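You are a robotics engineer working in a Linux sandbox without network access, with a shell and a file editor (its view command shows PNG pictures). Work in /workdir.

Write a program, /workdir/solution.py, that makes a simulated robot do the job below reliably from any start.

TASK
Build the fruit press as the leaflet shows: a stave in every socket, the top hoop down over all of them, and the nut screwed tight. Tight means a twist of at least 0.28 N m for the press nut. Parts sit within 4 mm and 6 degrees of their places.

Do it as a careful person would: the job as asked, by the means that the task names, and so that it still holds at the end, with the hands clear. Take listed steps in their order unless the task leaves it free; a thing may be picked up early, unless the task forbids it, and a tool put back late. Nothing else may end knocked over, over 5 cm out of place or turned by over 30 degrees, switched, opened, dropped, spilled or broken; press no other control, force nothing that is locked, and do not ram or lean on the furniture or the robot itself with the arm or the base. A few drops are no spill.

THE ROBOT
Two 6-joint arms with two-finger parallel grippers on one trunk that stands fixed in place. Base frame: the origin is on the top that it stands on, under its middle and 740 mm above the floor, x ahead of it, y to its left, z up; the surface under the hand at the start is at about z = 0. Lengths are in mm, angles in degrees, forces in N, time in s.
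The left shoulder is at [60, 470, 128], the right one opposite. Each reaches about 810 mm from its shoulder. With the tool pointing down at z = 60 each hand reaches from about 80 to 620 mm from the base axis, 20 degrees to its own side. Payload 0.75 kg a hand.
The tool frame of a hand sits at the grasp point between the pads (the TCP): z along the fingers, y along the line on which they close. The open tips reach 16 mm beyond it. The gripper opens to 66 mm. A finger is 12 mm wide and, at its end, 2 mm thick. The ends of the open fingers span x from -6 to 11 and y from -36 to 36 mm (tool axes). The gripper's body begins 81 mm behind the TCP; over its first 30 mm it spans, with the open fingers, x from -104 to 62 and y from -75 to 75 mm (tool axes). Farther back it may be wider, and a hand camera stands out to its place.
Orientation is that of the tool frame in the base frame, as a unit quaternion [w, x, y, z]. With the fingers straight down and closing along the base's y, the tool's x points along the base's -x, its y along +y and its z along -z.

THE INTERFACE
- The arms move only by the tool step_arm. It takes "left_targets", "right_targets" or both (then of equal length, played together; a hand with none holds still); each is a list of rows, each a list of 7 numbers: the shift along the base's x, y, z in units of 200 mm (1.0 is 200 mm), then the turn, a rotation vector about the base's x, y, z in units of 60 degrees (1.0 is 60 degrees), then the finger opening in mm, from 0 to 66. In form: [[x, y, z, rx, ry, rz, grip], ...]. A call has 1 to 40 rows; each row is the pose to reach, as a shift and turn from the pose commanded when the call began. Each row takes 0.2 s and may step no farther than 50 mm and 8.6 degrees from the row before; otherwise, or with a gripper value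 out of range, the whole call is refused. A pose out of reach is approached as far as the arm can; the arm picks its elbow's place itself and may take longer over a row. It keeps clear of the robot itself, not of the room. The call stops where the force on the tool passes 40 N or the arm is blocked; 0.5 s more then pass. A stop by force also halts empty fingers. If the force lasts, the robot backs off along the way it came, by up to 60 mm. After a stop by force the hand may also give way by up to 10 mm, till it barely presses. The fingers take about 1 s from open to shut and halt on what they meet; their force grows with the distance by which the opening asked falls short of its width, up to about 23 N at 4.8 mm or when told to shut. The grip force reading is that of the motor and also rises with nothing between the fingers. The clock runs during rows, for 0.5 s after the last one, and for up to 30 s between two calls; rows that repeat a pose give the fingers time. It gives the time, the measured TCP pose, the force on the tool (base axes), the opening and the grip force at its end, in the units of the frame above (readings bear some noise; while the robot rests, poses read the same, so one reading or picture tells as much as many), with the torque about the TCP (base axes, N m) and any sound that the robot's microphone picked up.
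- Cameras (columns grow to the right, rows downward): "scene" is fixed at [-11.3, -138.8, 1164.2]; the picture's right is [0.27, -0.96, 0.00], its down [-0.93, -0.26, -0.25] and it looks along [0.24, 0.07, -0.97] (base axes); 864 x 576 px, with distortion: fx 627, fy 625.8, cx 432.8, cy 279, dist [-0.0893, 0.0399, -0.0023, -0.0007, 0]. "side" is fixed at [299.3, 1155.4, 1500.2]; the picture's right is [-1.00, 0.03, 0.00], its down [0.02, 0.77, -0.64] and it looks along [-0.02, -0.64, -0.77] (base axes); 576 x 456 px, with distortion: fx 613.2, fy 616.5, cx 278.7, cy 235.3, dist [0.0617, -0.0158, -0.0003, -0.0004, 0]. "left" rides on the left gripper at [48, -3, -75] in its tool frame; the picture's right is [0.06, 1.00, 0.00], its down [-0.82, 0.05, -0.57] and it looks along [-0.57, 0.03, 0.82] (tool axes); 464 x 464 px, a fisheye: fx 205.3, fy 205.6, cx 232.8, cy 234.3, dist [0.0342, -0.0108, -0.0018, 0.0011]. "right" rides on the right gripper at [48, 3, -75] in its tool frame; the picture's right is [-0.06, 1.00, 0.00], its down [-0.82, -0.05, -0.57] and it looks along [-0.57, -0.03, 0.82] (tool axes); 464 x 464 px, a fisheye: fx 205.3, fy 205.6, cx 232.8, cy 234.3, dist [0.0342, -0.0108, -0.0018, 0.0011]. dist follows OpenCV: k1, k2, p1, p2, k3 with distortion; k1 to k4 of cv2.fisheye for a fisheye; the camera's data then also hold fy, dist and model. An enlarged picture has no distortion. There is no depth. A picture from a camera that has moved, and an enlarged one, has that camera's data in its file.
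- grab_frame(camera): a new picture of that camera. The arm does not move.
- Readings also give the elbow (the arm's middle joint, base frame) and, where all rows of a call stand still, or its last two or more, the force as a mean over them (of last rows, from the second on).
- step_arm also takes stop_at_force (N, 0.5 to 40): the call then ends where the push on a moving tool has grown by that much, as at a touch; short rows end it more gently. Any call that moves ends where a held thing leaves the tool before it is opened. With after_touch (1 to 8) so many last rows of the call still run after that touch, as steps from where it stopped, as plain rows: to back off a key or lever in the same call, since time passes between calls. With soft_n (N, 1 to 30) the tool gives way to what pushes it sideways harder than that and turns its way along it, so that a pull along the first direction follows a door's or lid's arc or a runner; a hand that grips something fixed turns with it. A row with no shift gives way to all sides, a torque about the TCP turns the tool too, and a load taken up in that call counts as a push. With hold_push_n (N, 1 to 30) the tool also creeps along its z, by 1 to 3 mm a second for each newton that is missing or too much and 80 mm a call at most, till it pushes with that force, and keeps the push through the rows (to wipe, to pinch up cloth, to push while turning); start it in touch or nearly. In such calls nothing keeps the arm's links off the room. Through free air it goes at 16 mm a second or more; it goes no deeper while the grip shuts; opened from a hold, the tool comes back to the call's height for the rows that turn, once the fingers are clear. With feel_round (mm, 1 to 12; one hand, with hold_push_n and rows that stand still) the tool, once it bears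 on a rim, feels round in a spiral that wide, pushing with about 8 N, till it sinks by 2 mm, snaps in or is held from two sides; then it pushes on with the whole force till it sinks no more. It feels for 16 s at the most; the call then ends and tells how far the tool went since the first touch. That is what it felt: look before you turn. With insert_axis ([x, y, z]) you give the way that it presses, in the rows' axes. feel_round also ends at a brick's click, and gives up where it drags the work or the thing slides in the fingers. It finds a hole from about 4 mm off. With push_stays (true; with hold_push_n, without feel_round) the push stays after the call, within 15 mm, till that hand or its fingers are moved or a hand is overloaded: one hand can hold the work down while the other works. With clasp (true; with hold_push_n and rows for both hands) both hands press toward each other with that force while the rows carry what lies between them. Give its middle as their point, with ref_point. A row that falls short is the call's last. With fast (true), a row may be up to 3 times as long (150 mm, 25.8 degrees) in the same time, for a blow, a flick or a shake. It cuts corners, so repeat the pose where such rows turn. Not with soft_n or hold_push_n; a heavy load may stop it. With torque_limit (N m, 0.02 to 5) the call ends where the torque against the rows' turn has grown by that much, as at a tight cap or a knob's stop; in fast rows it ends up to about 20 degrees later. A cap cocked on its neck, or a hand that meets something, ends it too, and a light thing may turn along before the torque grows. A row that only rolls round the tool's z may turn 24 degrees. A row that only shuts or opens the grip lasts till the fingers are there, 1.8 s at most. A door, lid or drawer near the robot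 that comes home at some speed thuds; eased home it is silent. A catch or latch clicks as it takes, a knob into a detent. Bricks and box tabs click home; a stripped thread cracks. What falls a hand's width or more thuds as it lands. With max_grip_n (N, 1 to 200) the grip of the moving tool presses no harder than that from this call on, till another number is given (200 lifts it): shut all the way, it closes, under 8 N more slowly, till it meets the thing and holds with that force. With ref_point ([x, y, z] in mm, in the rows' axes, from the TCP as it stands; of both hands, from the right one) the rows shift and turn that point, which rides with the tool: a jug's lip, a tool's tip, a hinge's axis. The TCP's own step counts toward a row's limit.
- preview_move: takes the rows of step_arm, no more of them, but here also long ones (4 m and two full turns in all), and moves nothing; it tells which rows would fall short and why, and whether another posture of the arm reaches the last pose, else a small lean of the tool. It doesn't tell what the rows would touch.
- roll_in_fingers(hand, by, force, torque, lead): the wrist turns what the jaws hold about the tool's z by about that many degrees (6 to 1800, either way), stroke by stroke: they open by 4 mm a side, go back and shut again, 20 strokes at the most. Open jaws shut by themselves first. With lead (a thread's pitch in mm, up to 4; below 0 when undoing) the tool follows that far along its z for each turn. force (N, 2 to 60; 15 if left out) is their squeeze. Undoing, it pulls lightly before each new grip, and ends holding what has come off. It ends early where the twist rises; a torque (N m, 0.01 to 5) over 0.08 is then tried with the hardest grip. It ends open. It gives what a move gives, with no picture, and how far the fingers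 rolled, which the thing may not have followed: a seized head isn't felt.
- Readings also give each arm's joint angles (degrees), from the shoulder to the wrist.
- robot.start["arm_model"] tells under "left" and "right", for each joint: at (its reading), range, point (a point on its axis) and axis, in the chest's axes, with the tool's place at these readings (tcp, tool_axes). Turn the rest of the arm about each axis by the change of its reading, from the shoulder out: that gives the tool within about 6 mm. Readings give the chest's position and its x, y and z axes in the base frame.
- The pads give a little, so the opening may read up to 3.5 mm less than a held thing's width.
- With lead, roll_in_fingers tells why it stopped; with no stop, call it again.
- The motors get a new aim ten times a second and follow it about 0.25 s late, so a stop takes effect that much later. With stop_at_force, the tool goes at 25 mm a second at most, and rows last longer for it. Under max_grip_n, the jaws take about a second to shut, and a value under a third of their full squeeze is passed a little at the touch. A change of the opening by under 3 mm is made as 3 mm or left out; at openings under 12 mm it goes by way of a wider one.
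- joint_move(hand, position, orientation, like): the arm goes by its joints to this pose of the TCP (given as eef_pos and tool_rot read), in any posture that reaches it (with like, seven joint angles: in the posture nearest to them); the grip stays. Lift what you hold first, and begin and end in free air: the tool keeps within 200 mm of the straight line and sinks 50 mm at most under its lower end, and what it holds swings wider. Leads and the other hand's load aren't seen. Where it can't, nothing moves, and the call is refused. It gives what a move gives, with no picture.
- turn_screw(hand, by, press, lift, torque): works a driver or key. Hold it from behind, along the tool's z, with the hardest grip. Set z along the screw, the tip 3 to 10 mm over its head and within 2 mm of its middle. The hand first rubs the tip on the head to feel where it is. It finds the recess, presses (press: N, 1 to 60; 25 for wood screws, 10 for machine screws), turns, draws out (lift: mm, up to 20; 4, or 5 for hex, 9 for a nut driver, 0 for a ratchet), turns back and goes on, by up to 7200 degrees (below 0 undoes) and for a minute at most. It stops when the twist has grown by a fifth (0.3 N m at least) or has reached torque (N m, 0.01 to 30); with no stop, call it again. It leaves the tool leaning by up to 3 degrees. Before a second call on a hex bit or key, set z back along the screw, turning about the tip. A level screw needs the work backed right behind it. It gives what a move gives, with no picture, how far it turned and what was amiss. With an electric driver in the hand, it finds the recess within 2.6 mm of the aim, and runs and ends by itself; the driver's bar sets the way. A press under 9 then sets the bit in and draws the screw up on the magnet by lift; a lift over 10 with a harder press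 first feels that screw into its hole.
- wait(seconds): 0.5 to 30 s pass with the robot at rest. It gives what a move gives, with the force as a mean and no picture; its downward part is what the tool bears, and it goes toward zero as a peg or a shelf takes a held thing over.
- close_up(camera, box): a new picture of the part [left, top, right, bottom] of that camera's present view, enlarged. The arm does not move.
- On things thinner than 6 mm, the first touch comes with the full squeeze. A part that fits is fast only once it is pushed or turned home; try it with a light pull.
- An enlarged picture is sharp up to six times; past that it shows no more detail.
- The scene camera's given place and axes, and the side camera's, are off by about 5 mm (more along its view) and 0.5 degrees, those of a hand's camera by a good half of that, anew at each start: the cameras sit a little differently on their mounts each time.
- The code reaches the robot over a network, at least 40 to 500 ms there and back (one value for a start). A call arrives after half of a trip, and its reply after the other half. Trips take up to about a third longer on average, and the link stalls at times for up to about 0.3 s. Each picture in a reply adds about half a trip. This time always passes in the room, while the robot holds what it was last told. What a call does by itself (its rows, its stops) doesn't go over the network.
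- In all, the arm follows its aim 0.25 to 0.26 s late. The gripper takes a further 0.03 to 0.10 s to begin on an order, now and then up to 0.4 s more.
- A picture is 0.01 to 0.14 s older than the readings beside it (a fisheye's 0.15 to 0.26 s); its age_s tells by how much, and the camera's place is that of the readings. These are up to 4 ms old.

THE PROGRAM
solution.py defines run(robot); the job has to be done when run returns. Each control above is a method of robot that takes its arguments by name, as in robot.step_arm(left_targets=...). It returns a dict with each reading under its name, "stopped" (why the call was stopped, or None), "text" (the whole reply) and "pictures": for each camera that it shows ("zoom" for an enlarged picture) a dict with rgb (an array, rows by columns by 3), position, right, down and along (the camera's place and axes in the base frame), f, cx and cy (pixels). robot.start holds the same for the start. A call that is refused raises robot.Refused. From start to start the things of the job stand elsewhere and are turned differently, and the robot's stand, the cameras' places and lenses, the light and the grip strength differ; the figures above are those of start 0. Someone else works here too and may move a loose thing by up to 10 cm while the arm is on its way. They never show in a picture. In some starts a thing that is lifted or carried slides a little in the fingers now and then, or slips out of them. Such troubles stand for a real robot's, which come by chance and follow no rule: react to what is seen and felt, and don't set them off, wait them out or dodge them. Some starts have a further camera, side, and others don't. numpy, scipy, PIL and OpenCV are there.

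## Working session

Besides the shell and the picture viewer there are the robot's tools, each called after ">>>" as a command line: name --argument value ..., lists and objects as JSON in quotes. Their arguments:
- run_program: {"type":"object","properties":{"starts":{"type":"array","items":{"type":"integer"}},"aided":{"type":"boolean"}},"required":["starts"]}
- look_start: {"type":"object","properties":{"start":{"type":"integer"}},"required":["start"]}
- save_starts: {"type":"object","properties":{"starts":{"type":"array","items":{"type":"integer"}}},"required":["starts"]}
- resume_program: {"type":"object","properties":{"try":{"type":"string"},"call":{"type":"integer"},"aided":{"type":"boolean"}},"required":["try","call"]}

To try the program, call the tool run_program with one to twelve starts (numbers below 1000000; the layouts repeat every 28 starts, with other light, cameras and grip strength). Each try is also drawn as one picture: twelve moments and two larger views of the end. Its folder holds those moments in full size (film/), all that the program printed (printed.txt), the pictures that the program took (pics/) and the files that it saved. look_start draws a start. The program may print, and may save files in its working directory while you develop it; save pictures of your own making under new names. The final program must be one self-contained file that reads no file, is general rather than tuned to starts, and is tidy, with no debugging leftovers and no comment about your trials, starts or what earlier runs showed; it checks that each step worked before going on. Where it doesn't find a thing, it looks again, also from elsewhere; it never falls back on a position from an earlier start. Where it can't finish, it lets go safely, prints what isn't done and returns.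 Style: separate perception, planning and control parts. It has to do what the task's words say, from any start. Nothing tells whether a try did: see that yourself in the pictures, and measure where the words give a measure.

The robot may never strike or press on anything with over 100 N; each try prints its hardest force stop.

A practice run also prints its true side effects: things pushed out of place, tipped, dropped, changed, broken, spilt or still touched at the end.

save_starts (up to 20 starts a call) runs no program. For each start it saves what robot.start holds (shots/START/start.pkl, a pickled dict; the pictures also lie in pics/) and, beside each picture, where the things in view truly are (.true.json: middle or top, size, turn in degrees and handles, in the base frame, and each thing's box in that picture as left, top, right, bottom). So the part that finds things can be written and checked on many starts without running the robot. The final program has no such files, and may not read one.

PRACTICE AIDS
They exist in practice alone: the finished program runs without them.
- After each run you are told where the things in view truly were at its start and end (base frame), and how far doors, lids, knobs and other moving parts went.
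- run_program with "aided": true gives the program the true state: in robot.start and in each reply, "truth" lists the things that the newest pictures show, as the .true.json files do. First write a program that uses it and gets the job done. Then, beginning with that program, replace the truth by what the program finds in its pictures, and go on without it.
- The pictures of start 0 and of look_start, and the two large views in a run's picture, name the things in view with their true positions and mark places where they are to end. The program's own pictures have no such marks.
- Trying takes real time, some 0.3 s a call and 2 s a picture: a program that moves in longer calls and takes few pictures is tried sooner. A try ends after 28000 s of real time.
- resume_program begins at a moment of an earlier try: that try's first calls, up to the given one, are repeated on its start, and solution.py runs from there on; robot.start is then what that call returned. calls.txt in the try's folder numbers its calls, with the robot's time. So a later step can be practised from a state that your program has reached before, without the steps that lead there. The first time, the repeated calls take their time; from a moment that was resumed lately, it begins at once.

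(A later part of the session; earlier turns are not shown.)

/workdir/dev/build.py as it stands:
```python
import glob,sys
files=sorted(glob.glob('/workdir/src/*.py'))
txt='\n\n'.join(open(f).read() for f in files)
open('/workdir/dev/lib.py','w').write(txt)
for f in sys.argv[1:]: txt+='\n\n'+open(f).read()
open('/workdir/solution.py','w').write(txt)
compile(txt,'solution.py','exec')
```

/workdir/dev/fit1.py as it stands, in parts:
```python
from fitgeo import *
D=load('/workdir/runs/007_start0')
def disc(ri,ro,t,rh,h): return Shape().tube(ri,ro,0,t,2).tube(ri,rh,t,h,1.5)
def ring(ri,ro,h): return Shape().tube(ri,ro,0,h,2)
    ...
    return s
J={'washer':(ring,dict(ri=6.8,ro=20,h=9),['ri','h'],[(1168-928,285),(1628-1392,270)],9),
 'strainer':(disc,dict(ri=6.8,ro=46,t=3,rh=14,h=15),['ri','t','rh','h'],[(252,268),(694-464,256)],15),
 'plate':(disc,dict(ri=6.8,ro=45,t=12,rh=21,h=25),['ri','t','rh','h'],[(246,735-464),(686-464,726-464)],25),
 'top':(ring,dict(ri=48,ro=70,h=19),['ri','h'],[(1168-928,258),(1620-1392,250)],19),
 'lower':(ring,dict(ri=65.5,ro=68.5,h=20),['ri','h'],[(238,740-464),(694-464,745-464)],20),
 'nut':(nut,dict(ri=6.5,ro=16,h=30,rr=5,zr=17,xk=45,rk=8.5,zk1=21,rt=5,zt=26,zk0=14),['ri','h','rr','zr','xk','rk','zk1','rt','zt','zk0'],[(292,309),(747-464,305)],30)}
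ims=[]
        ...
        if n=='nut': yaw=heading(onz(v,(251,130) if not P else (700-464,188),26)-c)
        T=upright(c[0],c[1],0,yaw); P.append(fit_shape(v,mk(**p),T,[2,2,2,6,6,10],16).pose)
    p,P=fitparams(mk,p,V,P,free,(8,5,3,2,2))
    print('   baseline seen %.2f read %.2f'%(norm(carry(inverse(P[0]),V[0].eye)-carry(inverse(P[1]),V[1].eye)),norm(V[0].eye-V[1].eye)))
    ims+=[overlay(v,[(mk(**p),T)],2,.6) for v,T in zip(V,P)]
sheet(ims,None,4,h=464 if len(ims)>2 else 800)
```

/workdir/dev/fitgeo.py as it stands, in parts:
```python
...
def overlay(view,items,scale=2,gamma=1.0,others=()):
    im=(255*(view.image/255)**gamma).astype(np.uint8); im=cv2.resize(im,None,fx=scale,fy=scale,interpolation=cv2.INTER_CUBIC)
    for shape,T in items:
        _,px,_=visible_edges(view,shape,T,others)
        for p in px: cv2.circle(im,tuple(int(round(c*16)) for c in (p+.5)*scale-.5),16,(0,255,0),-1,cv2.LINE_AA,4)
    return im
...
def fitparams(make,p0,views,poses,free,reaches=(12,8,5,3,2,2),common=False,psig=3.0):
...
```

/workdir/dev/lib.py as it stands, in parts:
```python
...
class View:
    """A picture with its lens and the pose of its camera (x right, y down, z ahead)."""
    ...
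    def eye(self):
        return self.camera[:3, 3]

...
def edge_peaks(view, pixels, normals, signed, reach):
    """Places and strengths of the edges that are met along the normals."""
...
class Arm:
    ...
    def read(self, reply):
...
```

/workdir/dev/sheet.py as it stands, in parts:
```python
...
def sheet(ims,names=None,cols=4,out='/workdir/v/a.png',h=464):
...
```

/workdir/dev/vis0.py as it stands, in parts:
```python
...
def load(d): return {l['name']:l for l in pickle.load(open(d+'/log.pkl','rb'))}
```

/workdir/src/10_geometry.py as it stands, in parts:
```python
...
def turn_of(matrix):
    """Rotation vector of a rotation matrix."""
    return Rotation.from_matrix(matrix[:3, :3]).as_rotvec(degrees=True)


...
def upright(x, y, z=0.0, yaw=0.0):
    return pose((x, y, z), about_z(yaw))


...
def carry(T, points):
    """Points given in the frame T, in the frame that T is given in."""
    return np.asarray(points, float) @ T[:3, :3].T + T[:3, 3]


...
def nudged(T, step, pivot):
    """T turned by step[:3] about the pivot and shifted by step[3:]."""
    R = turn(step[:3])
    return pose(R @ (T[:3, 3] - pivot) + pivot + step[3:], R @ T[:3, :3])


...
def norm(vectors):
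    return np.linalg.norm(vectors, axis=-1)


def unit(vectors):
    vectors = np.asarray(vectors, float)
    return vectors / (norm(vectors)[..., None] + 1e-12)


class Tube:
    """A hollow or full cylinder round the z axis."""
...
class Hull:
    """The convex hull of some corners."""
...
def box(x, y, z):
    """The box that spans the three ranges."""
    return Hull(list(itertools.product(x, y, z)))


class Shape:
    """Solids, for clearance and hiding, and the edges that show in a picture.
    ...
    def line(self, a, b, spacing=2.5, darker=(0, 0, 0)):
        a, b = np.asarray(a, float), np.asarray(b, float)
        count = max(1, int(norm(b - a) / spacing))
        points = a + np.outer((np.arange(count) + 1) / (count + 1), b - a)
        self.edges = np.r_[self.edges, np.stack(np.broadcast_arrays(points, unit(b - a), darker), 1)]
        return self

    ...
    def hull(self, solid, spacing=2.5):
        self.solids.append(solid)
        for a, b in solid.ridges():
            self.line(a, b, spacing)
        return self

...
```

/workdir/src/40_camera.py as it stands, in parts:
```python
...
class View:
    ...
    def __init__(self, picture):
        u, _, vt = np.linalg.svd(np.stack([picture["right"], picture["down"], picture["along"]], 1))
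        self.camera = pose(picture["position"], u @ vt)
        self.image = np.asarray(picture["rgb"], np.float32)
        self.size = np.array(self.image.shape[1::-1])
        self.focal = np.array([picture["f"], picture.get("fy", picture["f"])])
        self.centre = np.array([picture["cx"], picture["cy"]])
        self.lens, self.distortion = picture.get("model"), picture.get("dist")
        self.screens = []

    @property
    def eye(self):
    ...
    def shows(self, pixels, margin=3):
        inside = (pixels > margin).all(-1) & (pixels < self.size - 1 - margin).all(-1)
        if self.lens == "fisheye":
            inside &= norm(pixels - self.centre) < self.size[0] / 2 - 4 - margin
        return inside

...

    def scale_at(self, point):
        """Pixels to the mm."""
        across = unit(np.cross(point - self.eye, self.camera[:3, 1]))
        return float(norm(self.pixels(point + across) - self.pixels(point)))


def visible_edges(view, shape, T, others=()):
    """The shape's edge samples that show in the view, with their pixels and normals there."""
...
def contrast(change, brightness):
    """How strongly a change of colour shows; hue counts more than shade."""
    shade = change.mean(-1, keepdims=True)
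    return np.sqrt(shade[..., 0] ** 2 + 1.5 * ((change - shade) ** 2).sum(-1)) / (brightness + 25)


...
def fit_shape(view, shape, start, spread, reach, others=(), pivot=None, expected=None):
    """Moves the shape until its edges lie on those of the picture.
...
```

View /workdir/v/a.png

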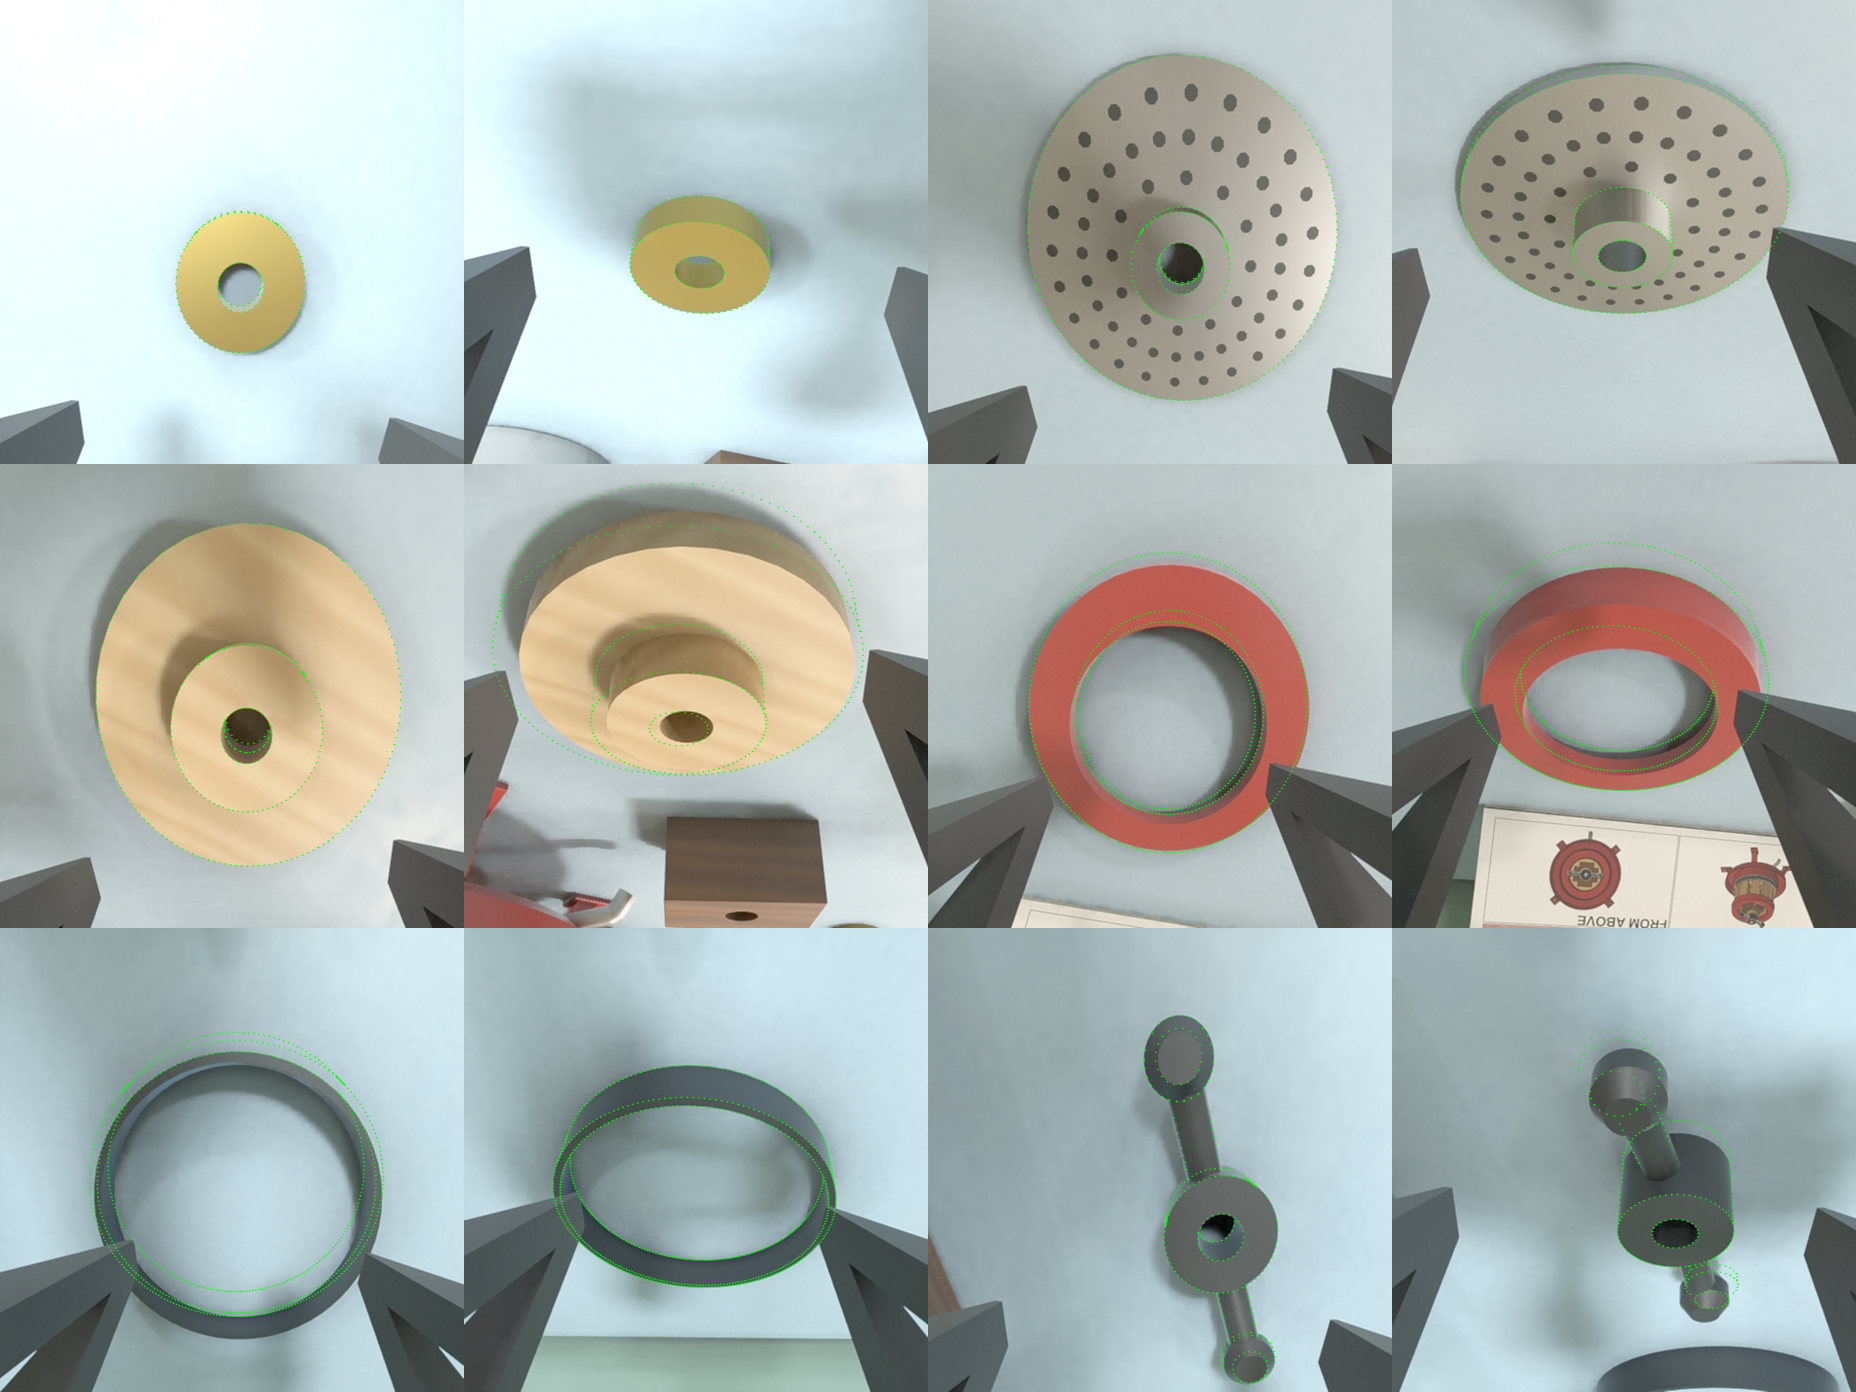

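```bash
cd /workdir && cat > src/42_search.py <<'EOF'
BINS = 8


class EdgeField:
    """For each of a few directions, how near each pixel of a shrunk picture is to such an edge."""

    def __init__(self, view, shrink):
        self.view = view
        size = np.round(view.size / max(shrink, 1.0)).astype(int)
        self.shrink = view.size / size
        image = cv2.GaussianBlur(cv2.resize(view.image, size, interpolation=cv2.INTER_AREA), (0, 0), 0.6)
        dx, dy = cv2.Sobel(image, -1, 1, 0) / 8, cv2.Sobel(image, -1, 0, 1) / 8
        brightness = cv2.blur(image.mean(2), (7, 7))
        angles = np.arange(BINS) * np.pi / BINS
        strengths = [contrast(dx * float(np.cos(a)) + dy * float(np.sin(a)), brightness) for a in angles]
        strongest = np.max(strengths, axis=0)
        self.fields = []
        for angle, strength in zip(angles, strengths):
            across = np.zeros((3, 3), np.uint8)
            x, y = int(round(np.cos(angle))), int(round(np.sin(angle)))
            across[1, 1] = across[1 + y, 1 + x] = across[1 - y, 1 - x] = 1
            crest = (strength >= cv2.dilate(strength, across)) & (strength > 0.94 * strongest)
            marks = (np.clip((strength - 0.012) / 0.06, 0, 1) * crest).astype(np.float32)
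            self.fields.append(cv2.GaussianBlur(cv2.dilate(marks, np.ones((3, 3))), (0, 0), 0.9))
        self.fields = np.array(self.fields)

    def agreement(self, points, normals):
        """Mean nearness to an edge for each row of points; what is out of view counts a little."""
        pixels = self.view.pixels(points)
        bins = np.round(np.arctan2(normals[:, 1], normals[:, 0]) / np.pi * BINS).astype(int) % BINS
        x, y = np.moveaxis(((pixels + 0.5) / self.shrink).astype(int).clip(0, np.array(self.fields.shape[:0:-1]) - 1), -1, 0)
        return np.where(self.view.shows(pixels, 0), self.fields[bins, y, x], 0.25).mean(-1)


def thinned(array, count):
    return array[np.linspace(0, len(array) - 1, min(count, len(array))).astype(int)]


def home_in(view, shape, start, spread, others=(), pivot=None):
    """The pose within about twice the spread (three turns, three shifts) whose edges agree best."""
    rng = np.random.default_rng(0)
    pivot = start[:3, 3] if pivot is None else pivot
    edges, _, normals = visible_edges(view, shape, start, others)
    if len(edges) < 12:
        return start, 0.0
    points, normals = carry(start, thinned(edges[:, 0], 160)) - pivot, thinned(normals, 160)
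    middle = points.mean(0) + pivot
    lever = np.radians(norm(points).mean())
    spread, scale = np.asarray(spread, float), view.scale_at(middle)
    steps = np.r_[np.zeros((1, 6)), rng.normal(size=(2500, 6)) * spread]
    blur = max(spread[3:].max() / 3, 1.5 / scale)
    while True:
        field = view.field(blur * scale / 1.5)
        for _ in range(2):
            turns = Rotation.from_rotvec(steps[:, :3], degrees=True).as_matrix()
            scores = field.agreement(points @ turns.transpose(0, 2, 1) + (pivot + steps[:, 3:])[:, None], normals)
            order = np.argsort(0.004 * ((steps / spread) ** 2).sum(1) - scores)[:40]
            best, score = steps[order[0]], scores[order[0]]
            jitter = rng.normal(size=(40, 16, 6)) * np.minimum(spread / 2, 0.5 * blur / np.r_[[lever] * 3, 1, 1, 1])
            jitter[:, :, 3:] += rng.normal(size=(40, 16, 1)) * np.minimum(spread[3:] / 2, 1.5 * blur) * unit(middle - view.eye)
            jitter[:, 0] = 0
            steps = (steps[order][:, None] + jitter).reshape(-1, 6)
        if blur * scale < 3.2:
            return nudged(start, best, pivot), score
        blur /= 2


def measure(view, shape, start, spread, others=(), pivot=None):
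    """Finds the shape near the start pose and fits it closely."""
    near, _ = home_in(view, shape, start, spread, others, pivot)
    return fit_shape(view, shape, near, spread, 4, others, pivot, expected=start)
EOF
python3 - <<'EOF'
s=open('/workdir/src/40_camera.py').read()
s=s.replace('''        self.screens = []

''','''        self.screens, self.fields = [], {}

''')
s=s.replace('''    def scale_at(self, point):''','''    def field(self, shrink):
        level = max(0, round(2 * np.log2(shrink)))
        if level not in self.fields:
            self.fields[level] = EdgeField(self, 2 ** (level / 2))
        return self.fields[level]

    def scale_at(self, point):''')
open('/workdir/src/40_camera.py','w').write(s)
s=open('/workdir/dev/fit1.py').read()
s=s.replace("P.append(fit_shape(v,mk(**p),T,[2,2,2,6,6,10],16).pose)","t0=time.time(); f=measure(v,mk(**p),T,[2,2,3,6,6,8]); P.append(f.pose); print(n,f.support,time.time()-t0)").replace("from fitgeo import *","from fitgeo import *; import time")
s=s.replace("ri=6.8,ro=20,h=9","ri=6.6,ro=18.5,h=8.7").replace("ri=6.5,ro=16,h=30,rr=5,zr=17,xk=45,rk=8.5,zk1=21,rt=5,zt=26,zk0=14","ri=6.2,ro=15,h=25,rr=4.5,zr=14,xk=41.5,rk=8.5,zk1=17,rt=5.3,zt=22,zk0=11")
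s=s.replace("(8,5,3,2,2))","(5,4,3,2,2))")
open('/workdir/dev/fit1.py','w').write(s)
EOF
python3 dev/build.py; cd dev && python3 fit1.py washer plate top lower nut
```

```text
washer 0.923728813559322 0.2781789302825928
washer 0.9583333333333334 0.245225191116333
{'ri': 6.57, 'ro': 18.5, 'h': 8.74} sd [0.02 0.05] agree 0.96
    [ 76.56 188.02   0.97] [-2.24 -0.93 -0.02]
    [ 74.35 192.21   5.31] [-1.51 -2.14 -0.  ]
   baseline seen 103.28 read 103.08
plate 0.8036253776435045 0.28760433197021484
plate 0.937007874015748 0.22927451133728027
{'ri': 7.11, 'ro': 45.0, 't': 11.96, 'rh': 21.02, 'h': 24.99} sd [0.01 0.04 0.01 0.04] agree 0.93
    [ 129.03 -105.24   -6.31] [0.16 1.53 0.  ]
    [ 134.89 -104.17   -6.73] [0.21 1.67 0.  ]
   baseline seen 107.28 read 105.50
top 0.6065573770491803 0.13018274307250977
top 0.5191256830601093 0.1315922737121582
{'ri': 50.06, 'ro': 70.0, 'h': 23.17} sd [0.01 0.06] agree 0.80
    [ 381.3  -404.96  -14.43] [1.63 0.62 0.  ]
    [ 386.48 -408.5   -13.95] [ 2.    0.49 -0.03]
   baseline seen 106.98 read 103.39
lower 0.9408 0.15918445587158203
lower 0.8351477449455676 0.194624662399292
{'ri': 65.33, 'ro': 68.5, 'h': 19.83} sd [0.01 0.03] agree 0.89
    [572.04 355.56   0.81] [ 0.31 -2.31  0.  ]
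    [569.4  353.99   6.61] [ 1.18 -2.47 -0.  ]
   baseline seen 99.97 read 99.21
nut 0.725752508361204 0.25803089141845703
nut 0.4772727272727273 0.2731516361236572
{'ri': 6.04, 'ro': 15.0, 'h': 20.74, 'rr': 4.32, 'zr': 13.14, 'xk': 40.42, 'rk': 8.0, 'zk1': 17.48, 'rt': 4.73, 'zt': 22.34, 'zk0': 11.93} sd [0.02 0.07 0.02 0.12 0.03 0.01 0.09 0.01 0.1  0.09] agree 0.80
    [386.79 365.56   9.19] [   4.22    0.14 -179.46]
    [379.49 366.06  12.2 ] [   3.79    1.5  -179.28]
   baseline seen 92.77 read 95.87
```

```bash
cd /workdir/dev && python3 - <<'EOF'
s=open('fit1.py').read()
s=s.replace("J={","def top(ri,ro,h,rb,rib): \n    s=Shape(Tube(ri,ro,0,h)); return s.ring(ri,h,2).ring(ro,h,2).ring(rb,0,2).ring(rib,0,2)\nJ={")
s=s.replace("'top':(ring,dict(ri=48,ro=70,h=19),['ri','h']","'top':(top,dict(ri=48,ro=67,h=19,rb=70,rib=48),['ri','ro','rib']")
s=s.replace("ri=6.2,ro=15,h=25,rr=4.5,zr=14,xk=41.5,rk=8.5,zk1=17,rt=5.3,zt=22,zk0=11","ri=6.4,ro=16,h=22,rr=4.5,zr=14,xk=43,rk=8.5,zk1=18.5,rt=5,zt=23.5,zk0=12")
s=s.replace("sheet(ims,None,4,h=464 if len(ims)>2 else 800)","sheet(ims,None,2,h=800)")
open('fit1.py','w').write(s)
EOF
python3 fit1.py top nut
```

```text
top 0.7655677655677655 0.19766640663146973
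top 0.7193308550185874 0.1722416877746582
{'ri': 48.68, 'ro': 68.09, 'h': 19.0, 'rb': 70.0, 'rib': 49.37} sd [0.02 0.02 1.2 ] agree 0.92
    [ 379.74 -405.38   -5.53] [ 1.62  0.54 -0.01]
    [ 382.24 -409.29   -6.31] [2.   0.52 0.01]
   baseline seen 104.43 read 103.39
nut 0.8954248366013072 0.28119707107543945
nut 0.775438596491228 0.24721240997314453
{'ri': 6.45, 'ro': 16.0, 'h': 22.07, 'rr': 4.59, 'zr': 14.21, 'xk': 43.1, 'rk': 8.51, 'zk1': 18.95, 'rt': 5.02, 'zt': 24.08, 'zk0': 13.0} sd [0.02 0.07 0.02 0.12 0.03 0.01 0.07 0.01 0.07 0.07] agree 0.89
    [389.45 365.86  -0.87] [   3.65    0.   -179.46]
    [387.   364.48   5.43] [   4.19    1.55 -179.34]
   baseline seen 97.49 read 95.87
```

View /workdir/v/a.png

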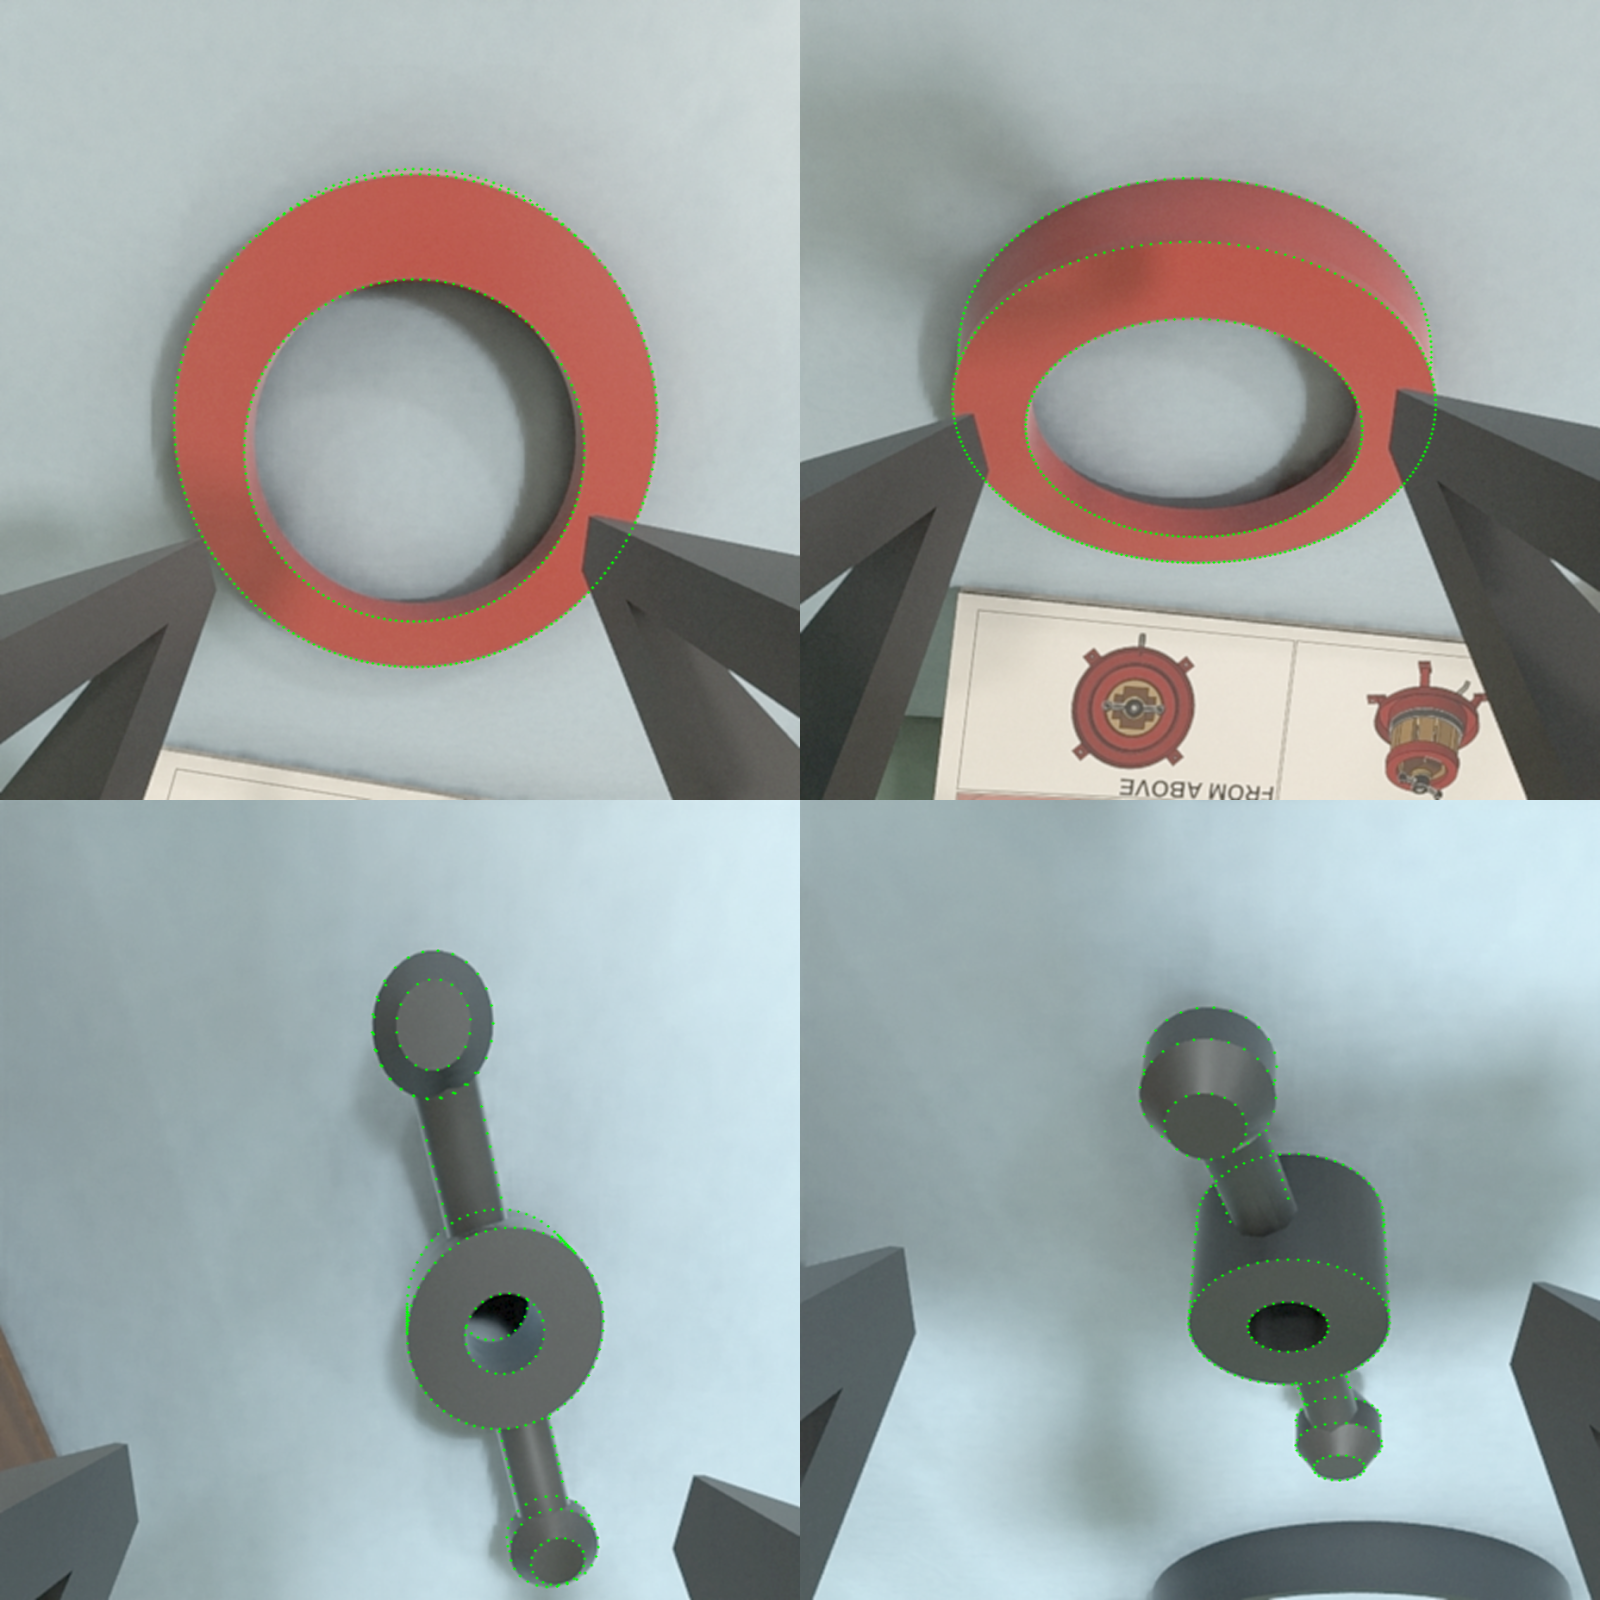

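```bash
cd /workdir/dev && cat > fit2.py <<'EOF'
from fitgeo import *
import pickle
D=load('/workdir/runs/007_start0')
def fing(w,xm,xp,t,zt,xm2,ym2,xp2,yp2,yi2,xi2):
    s=Shape()
    for d in(-1,1):
        P=lambda x,y,z:np.array([x,d*(w/2+y),z])
        s.line(P(xm,0,16),P(xp,0,16),.5).line(P(xp,0,16),P(xp,t,zt),.3).line(P(xm,0,16),P(xm2,ym2,-24),1).line(P(xp,t,zt),P(xp2,yp2,-24),1).line(P(xp,0,16),P(xi2,yi2,-24),1)
    return s
ims=[]
for hand in('left','right'):
    E=[D['f%s%d'%(hand[0],g)] for g in(66,40,15)]; V=[View(e['pic']) for e in E]; W=[e['arms'][hand][1] for e in E]; M=E[0]['arms'][hand][2]; print(M[:3,3],W)
    for v in V: v.camera=M
    p=dict(xm=-1.5,xp=8.5,t=2,zt=16,xm2=-16,ym2=2,xp2=20,yp2=19,yi2=2,xi2=20); T=measure(V[1],fing(W[1],**p),np.eye(4),[.3,.3,.3,2,2,2]).pose
    free=list(p)
    for reach in(12,10,8,6,4,3,2,2):
        A=[];b=[];Wt=[]
        for v,w in zip(V,W):
            sh=fing(w,**p); ed=sh.edges; px=v.pixels(carry(T,ed[:,0])); al=v.pixels(carry(T,ed[:,0]+.1*ed[:,1]))-px; nr=unit(al[:,::-1]*[1,-1]); k=v.shows(px)
            pl,st=edge_peaks(v,px,nr,np.zeros(len(px),bool),reach); best=(np.sqrt(st)*np.exp(-.5*(pl/(.7*reach))**2)).argmax(1); r=np.arange(len(ed)); m=pl[r,best]; s=st[r,best]
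            J=[]
            for f in free:
                for d in(1e-4,-1e-4):
                    e2=fing(w,**{**p,f:p[f]+d}).edges
                    if len(e2)==len(ed): break
                J.append(((v.pixels(carry(T,e2[:,0]))-px)*nr).sum(1)/d)
            for i in range(6): J.append(((v.pixels(carry(nudged(T,np.eye(6)[i]*1e-3,np.zeros(3)),ed[:,0]))-px)*nr).sum(1)*1e3)
            A.append(np.array(J).T[k]); b.append(m[k]); Wt.append(np.minimum(s/.08,1)[k])
        A,b,Wt=map(np.concatenate,(A,b,Wt)); x=np.zeros(A.shape[1]); pr=np.diag(np.r_[[.3]*len(free),10,1000,10,.1,.1,.1]); pr[1,1]=1e4; pr[3,3]=1e4; pr[8,8]=1e4
        for it in range(6):
            w=Wt/(1+((b-A@x)/(reach*.4))**2)**2; H=A.T@(A*w[:,None])+pr; x=np.linalg.solve(H,A.T@(w*b))
        for i,f in enumerate(free): p[f]+=x[i]
        T=nudged(T,x[len(free):],np.zeros(3))
    print({k:round(float(v),2) for k,v in p.items()},T[:3,3],turn_of(T),'agree',((np.abs(b-A@x)<1)&(Wt>.3)).mean())
    for v,w in zip(V,W):
        sh=fing(w,**p); sh.solids=[Tube(0,1,500,501)]; ims.append(overlay(v,[(sh,T)],2,.6))
sheet(ims,None,3,h=600)
EOF
python3 fit2.py
```

```text
[ 47.8   -3.35 -75.42] [66.1, 39.9, 15.0]
{'xm': -1.57, 'xp': 8.5, 't': 1.68, 'zt': 16.0, 'xm2': -14.79, 'ym2': 3.84, 'xp2': 17.15, 'yp2': 19.41, 'yi2': 2.03, 'xi2': 18.21} [-1.06  1.5  -0.21] [ 0.22  0.89 -0.05] agree 0.8611111111111112
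[ 49.3    3.2  -73.61] [66.1, 39.9, 15.0]
{'xm': -1.55, 'xp': 8.5, 't': 1.66, 'zt': 15.99, 'xm2': -15.72, 'ym2': 3.95, 'xp2': 16.53, 'yp2': 19.36, 'yi2': 2.03, 'xi2': 17.42} [ 2.99 -1.08  6.24] [-0.16  0.16 -0.16] agree 0.8537142857142858
```

View /workdir/v/a.png

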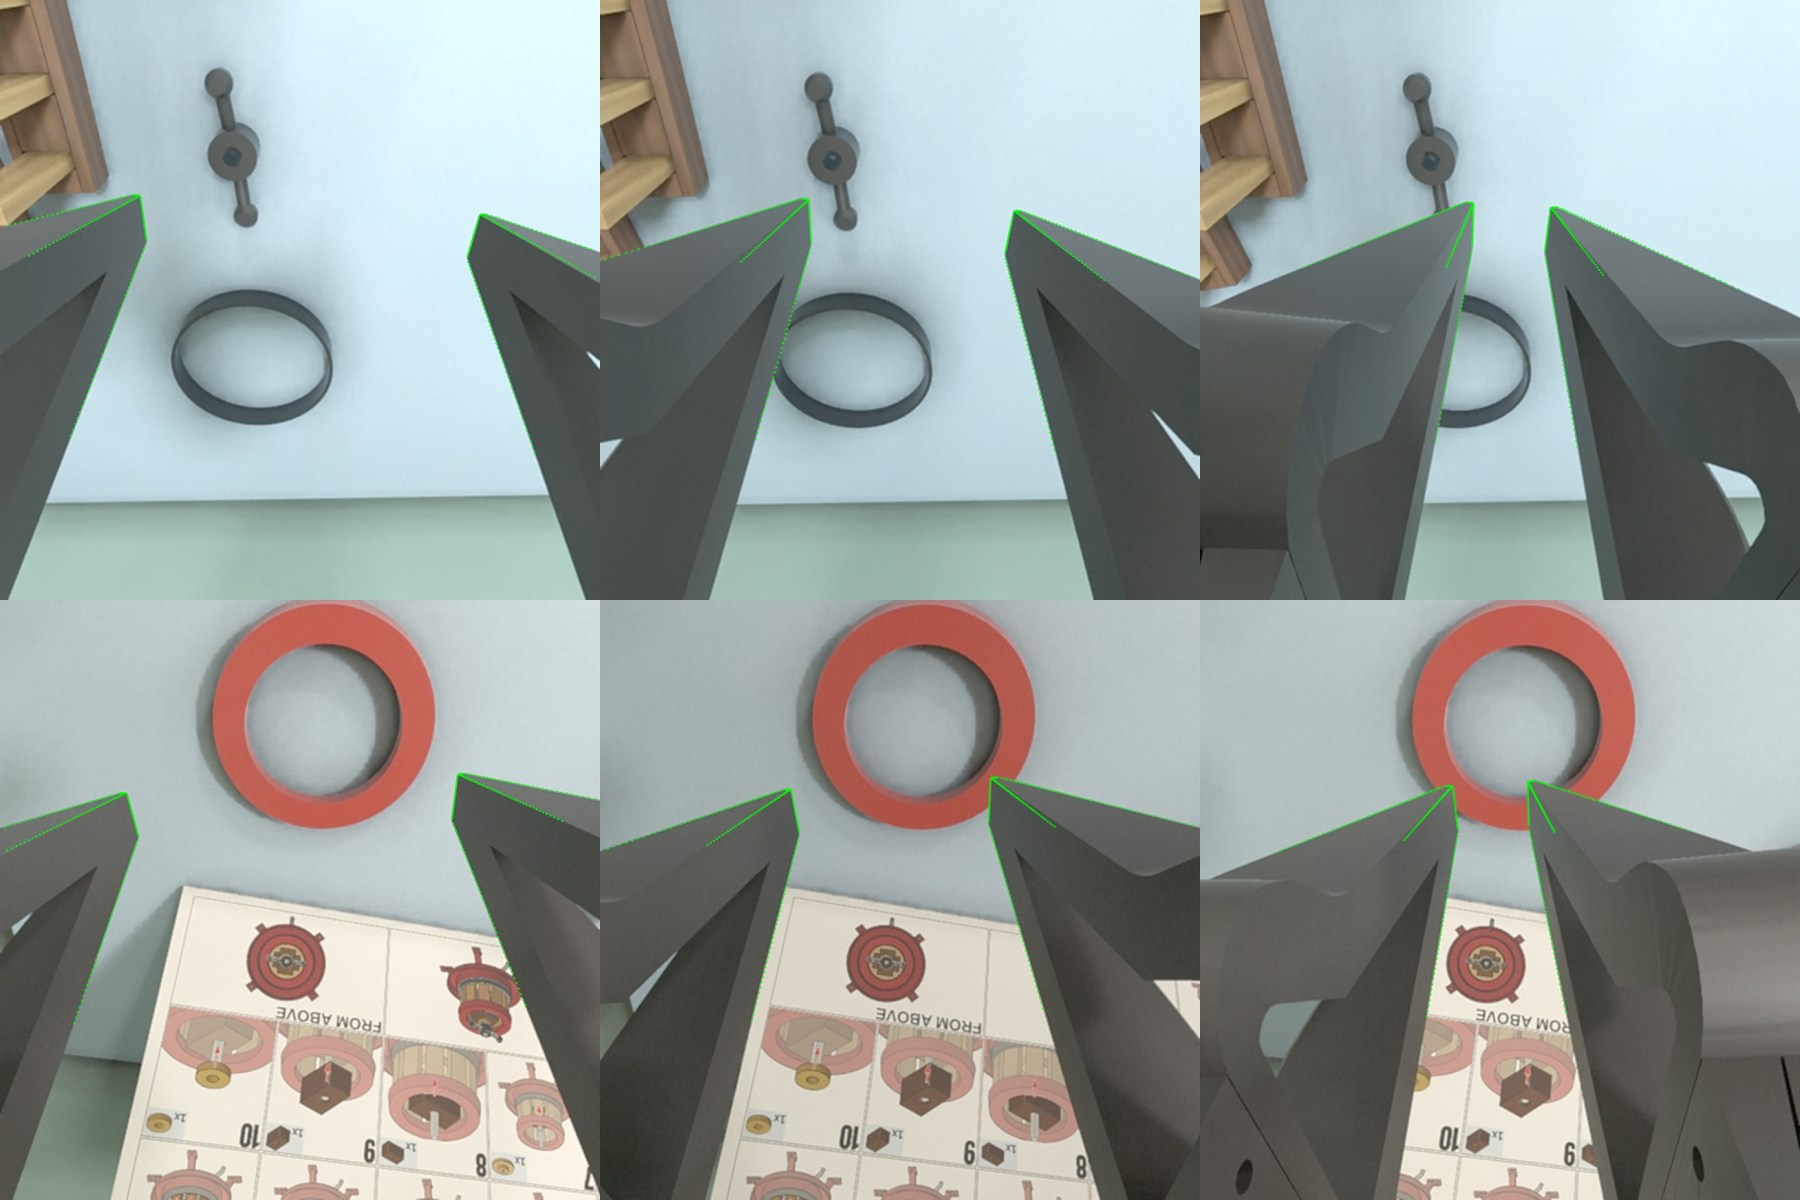

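```bash
cd /workdir/dev && cat > fit3.py <<'EOF'
from fitgeo import *
D=load('/workdir/runs/007_start0')
def corners(a,b,c,x0): return [(x0+sx*(5-a*e),sy*(14-b*e),z) for sx in(-1,1) for sy in(-1,1) for z,e in((6,0),(116-c,0),(116,1))]
def rack(a,b,c,L,W,H,wi):
    s=Shape()
    for k in range(-2,3): s.hull(Hull(corners(a,b,c,45*k)),2)
    s.hull(box((-L,L),(-W,W),(0,H)),3)
    for d in(-1,1): s.line((-L,d*wi,H),(L,d*wi,H),3)
    return s
p=dict(a=1.5,b=3,c=4,L=112,W=23,H=30,wi=15)
V=[View(D[n]['pic']) for n in('stave0z','stave1z')]; P=[]
for v in V:
    f=measure(v,rack(**p),upright(287,256,0,-3),[2,2,2,6,6,6]); P.append(f.pose); print(f.support)
p,P=fitparams(rack,p,V,P,list(p),(14,12,10,8,6,5,3,2,2),psig=2)
sheet([overlay(v,[(rack(**p),T)],2,.7) for v,T in zip(V,P)],None,2,h=928)
EOF
python3 fit3.py
```

```text
0.7257653061224489
0.7628524046434494
{'a': 1.97, 'b': 1.96, 'c': 4.04, 'L': 111.76, 'W': 23.77, 'H': 29.35, 'wi': 15.31} sd [0.01 0.02 0.03 0.1  0.02 0.09 0.02] agree 0.93
    [295.29 253.66  -2.94] [-0.35 -2.22 -5.45]
    [293.23 254.94   2.51] [ 0.47 -2.75 -5.37]
```

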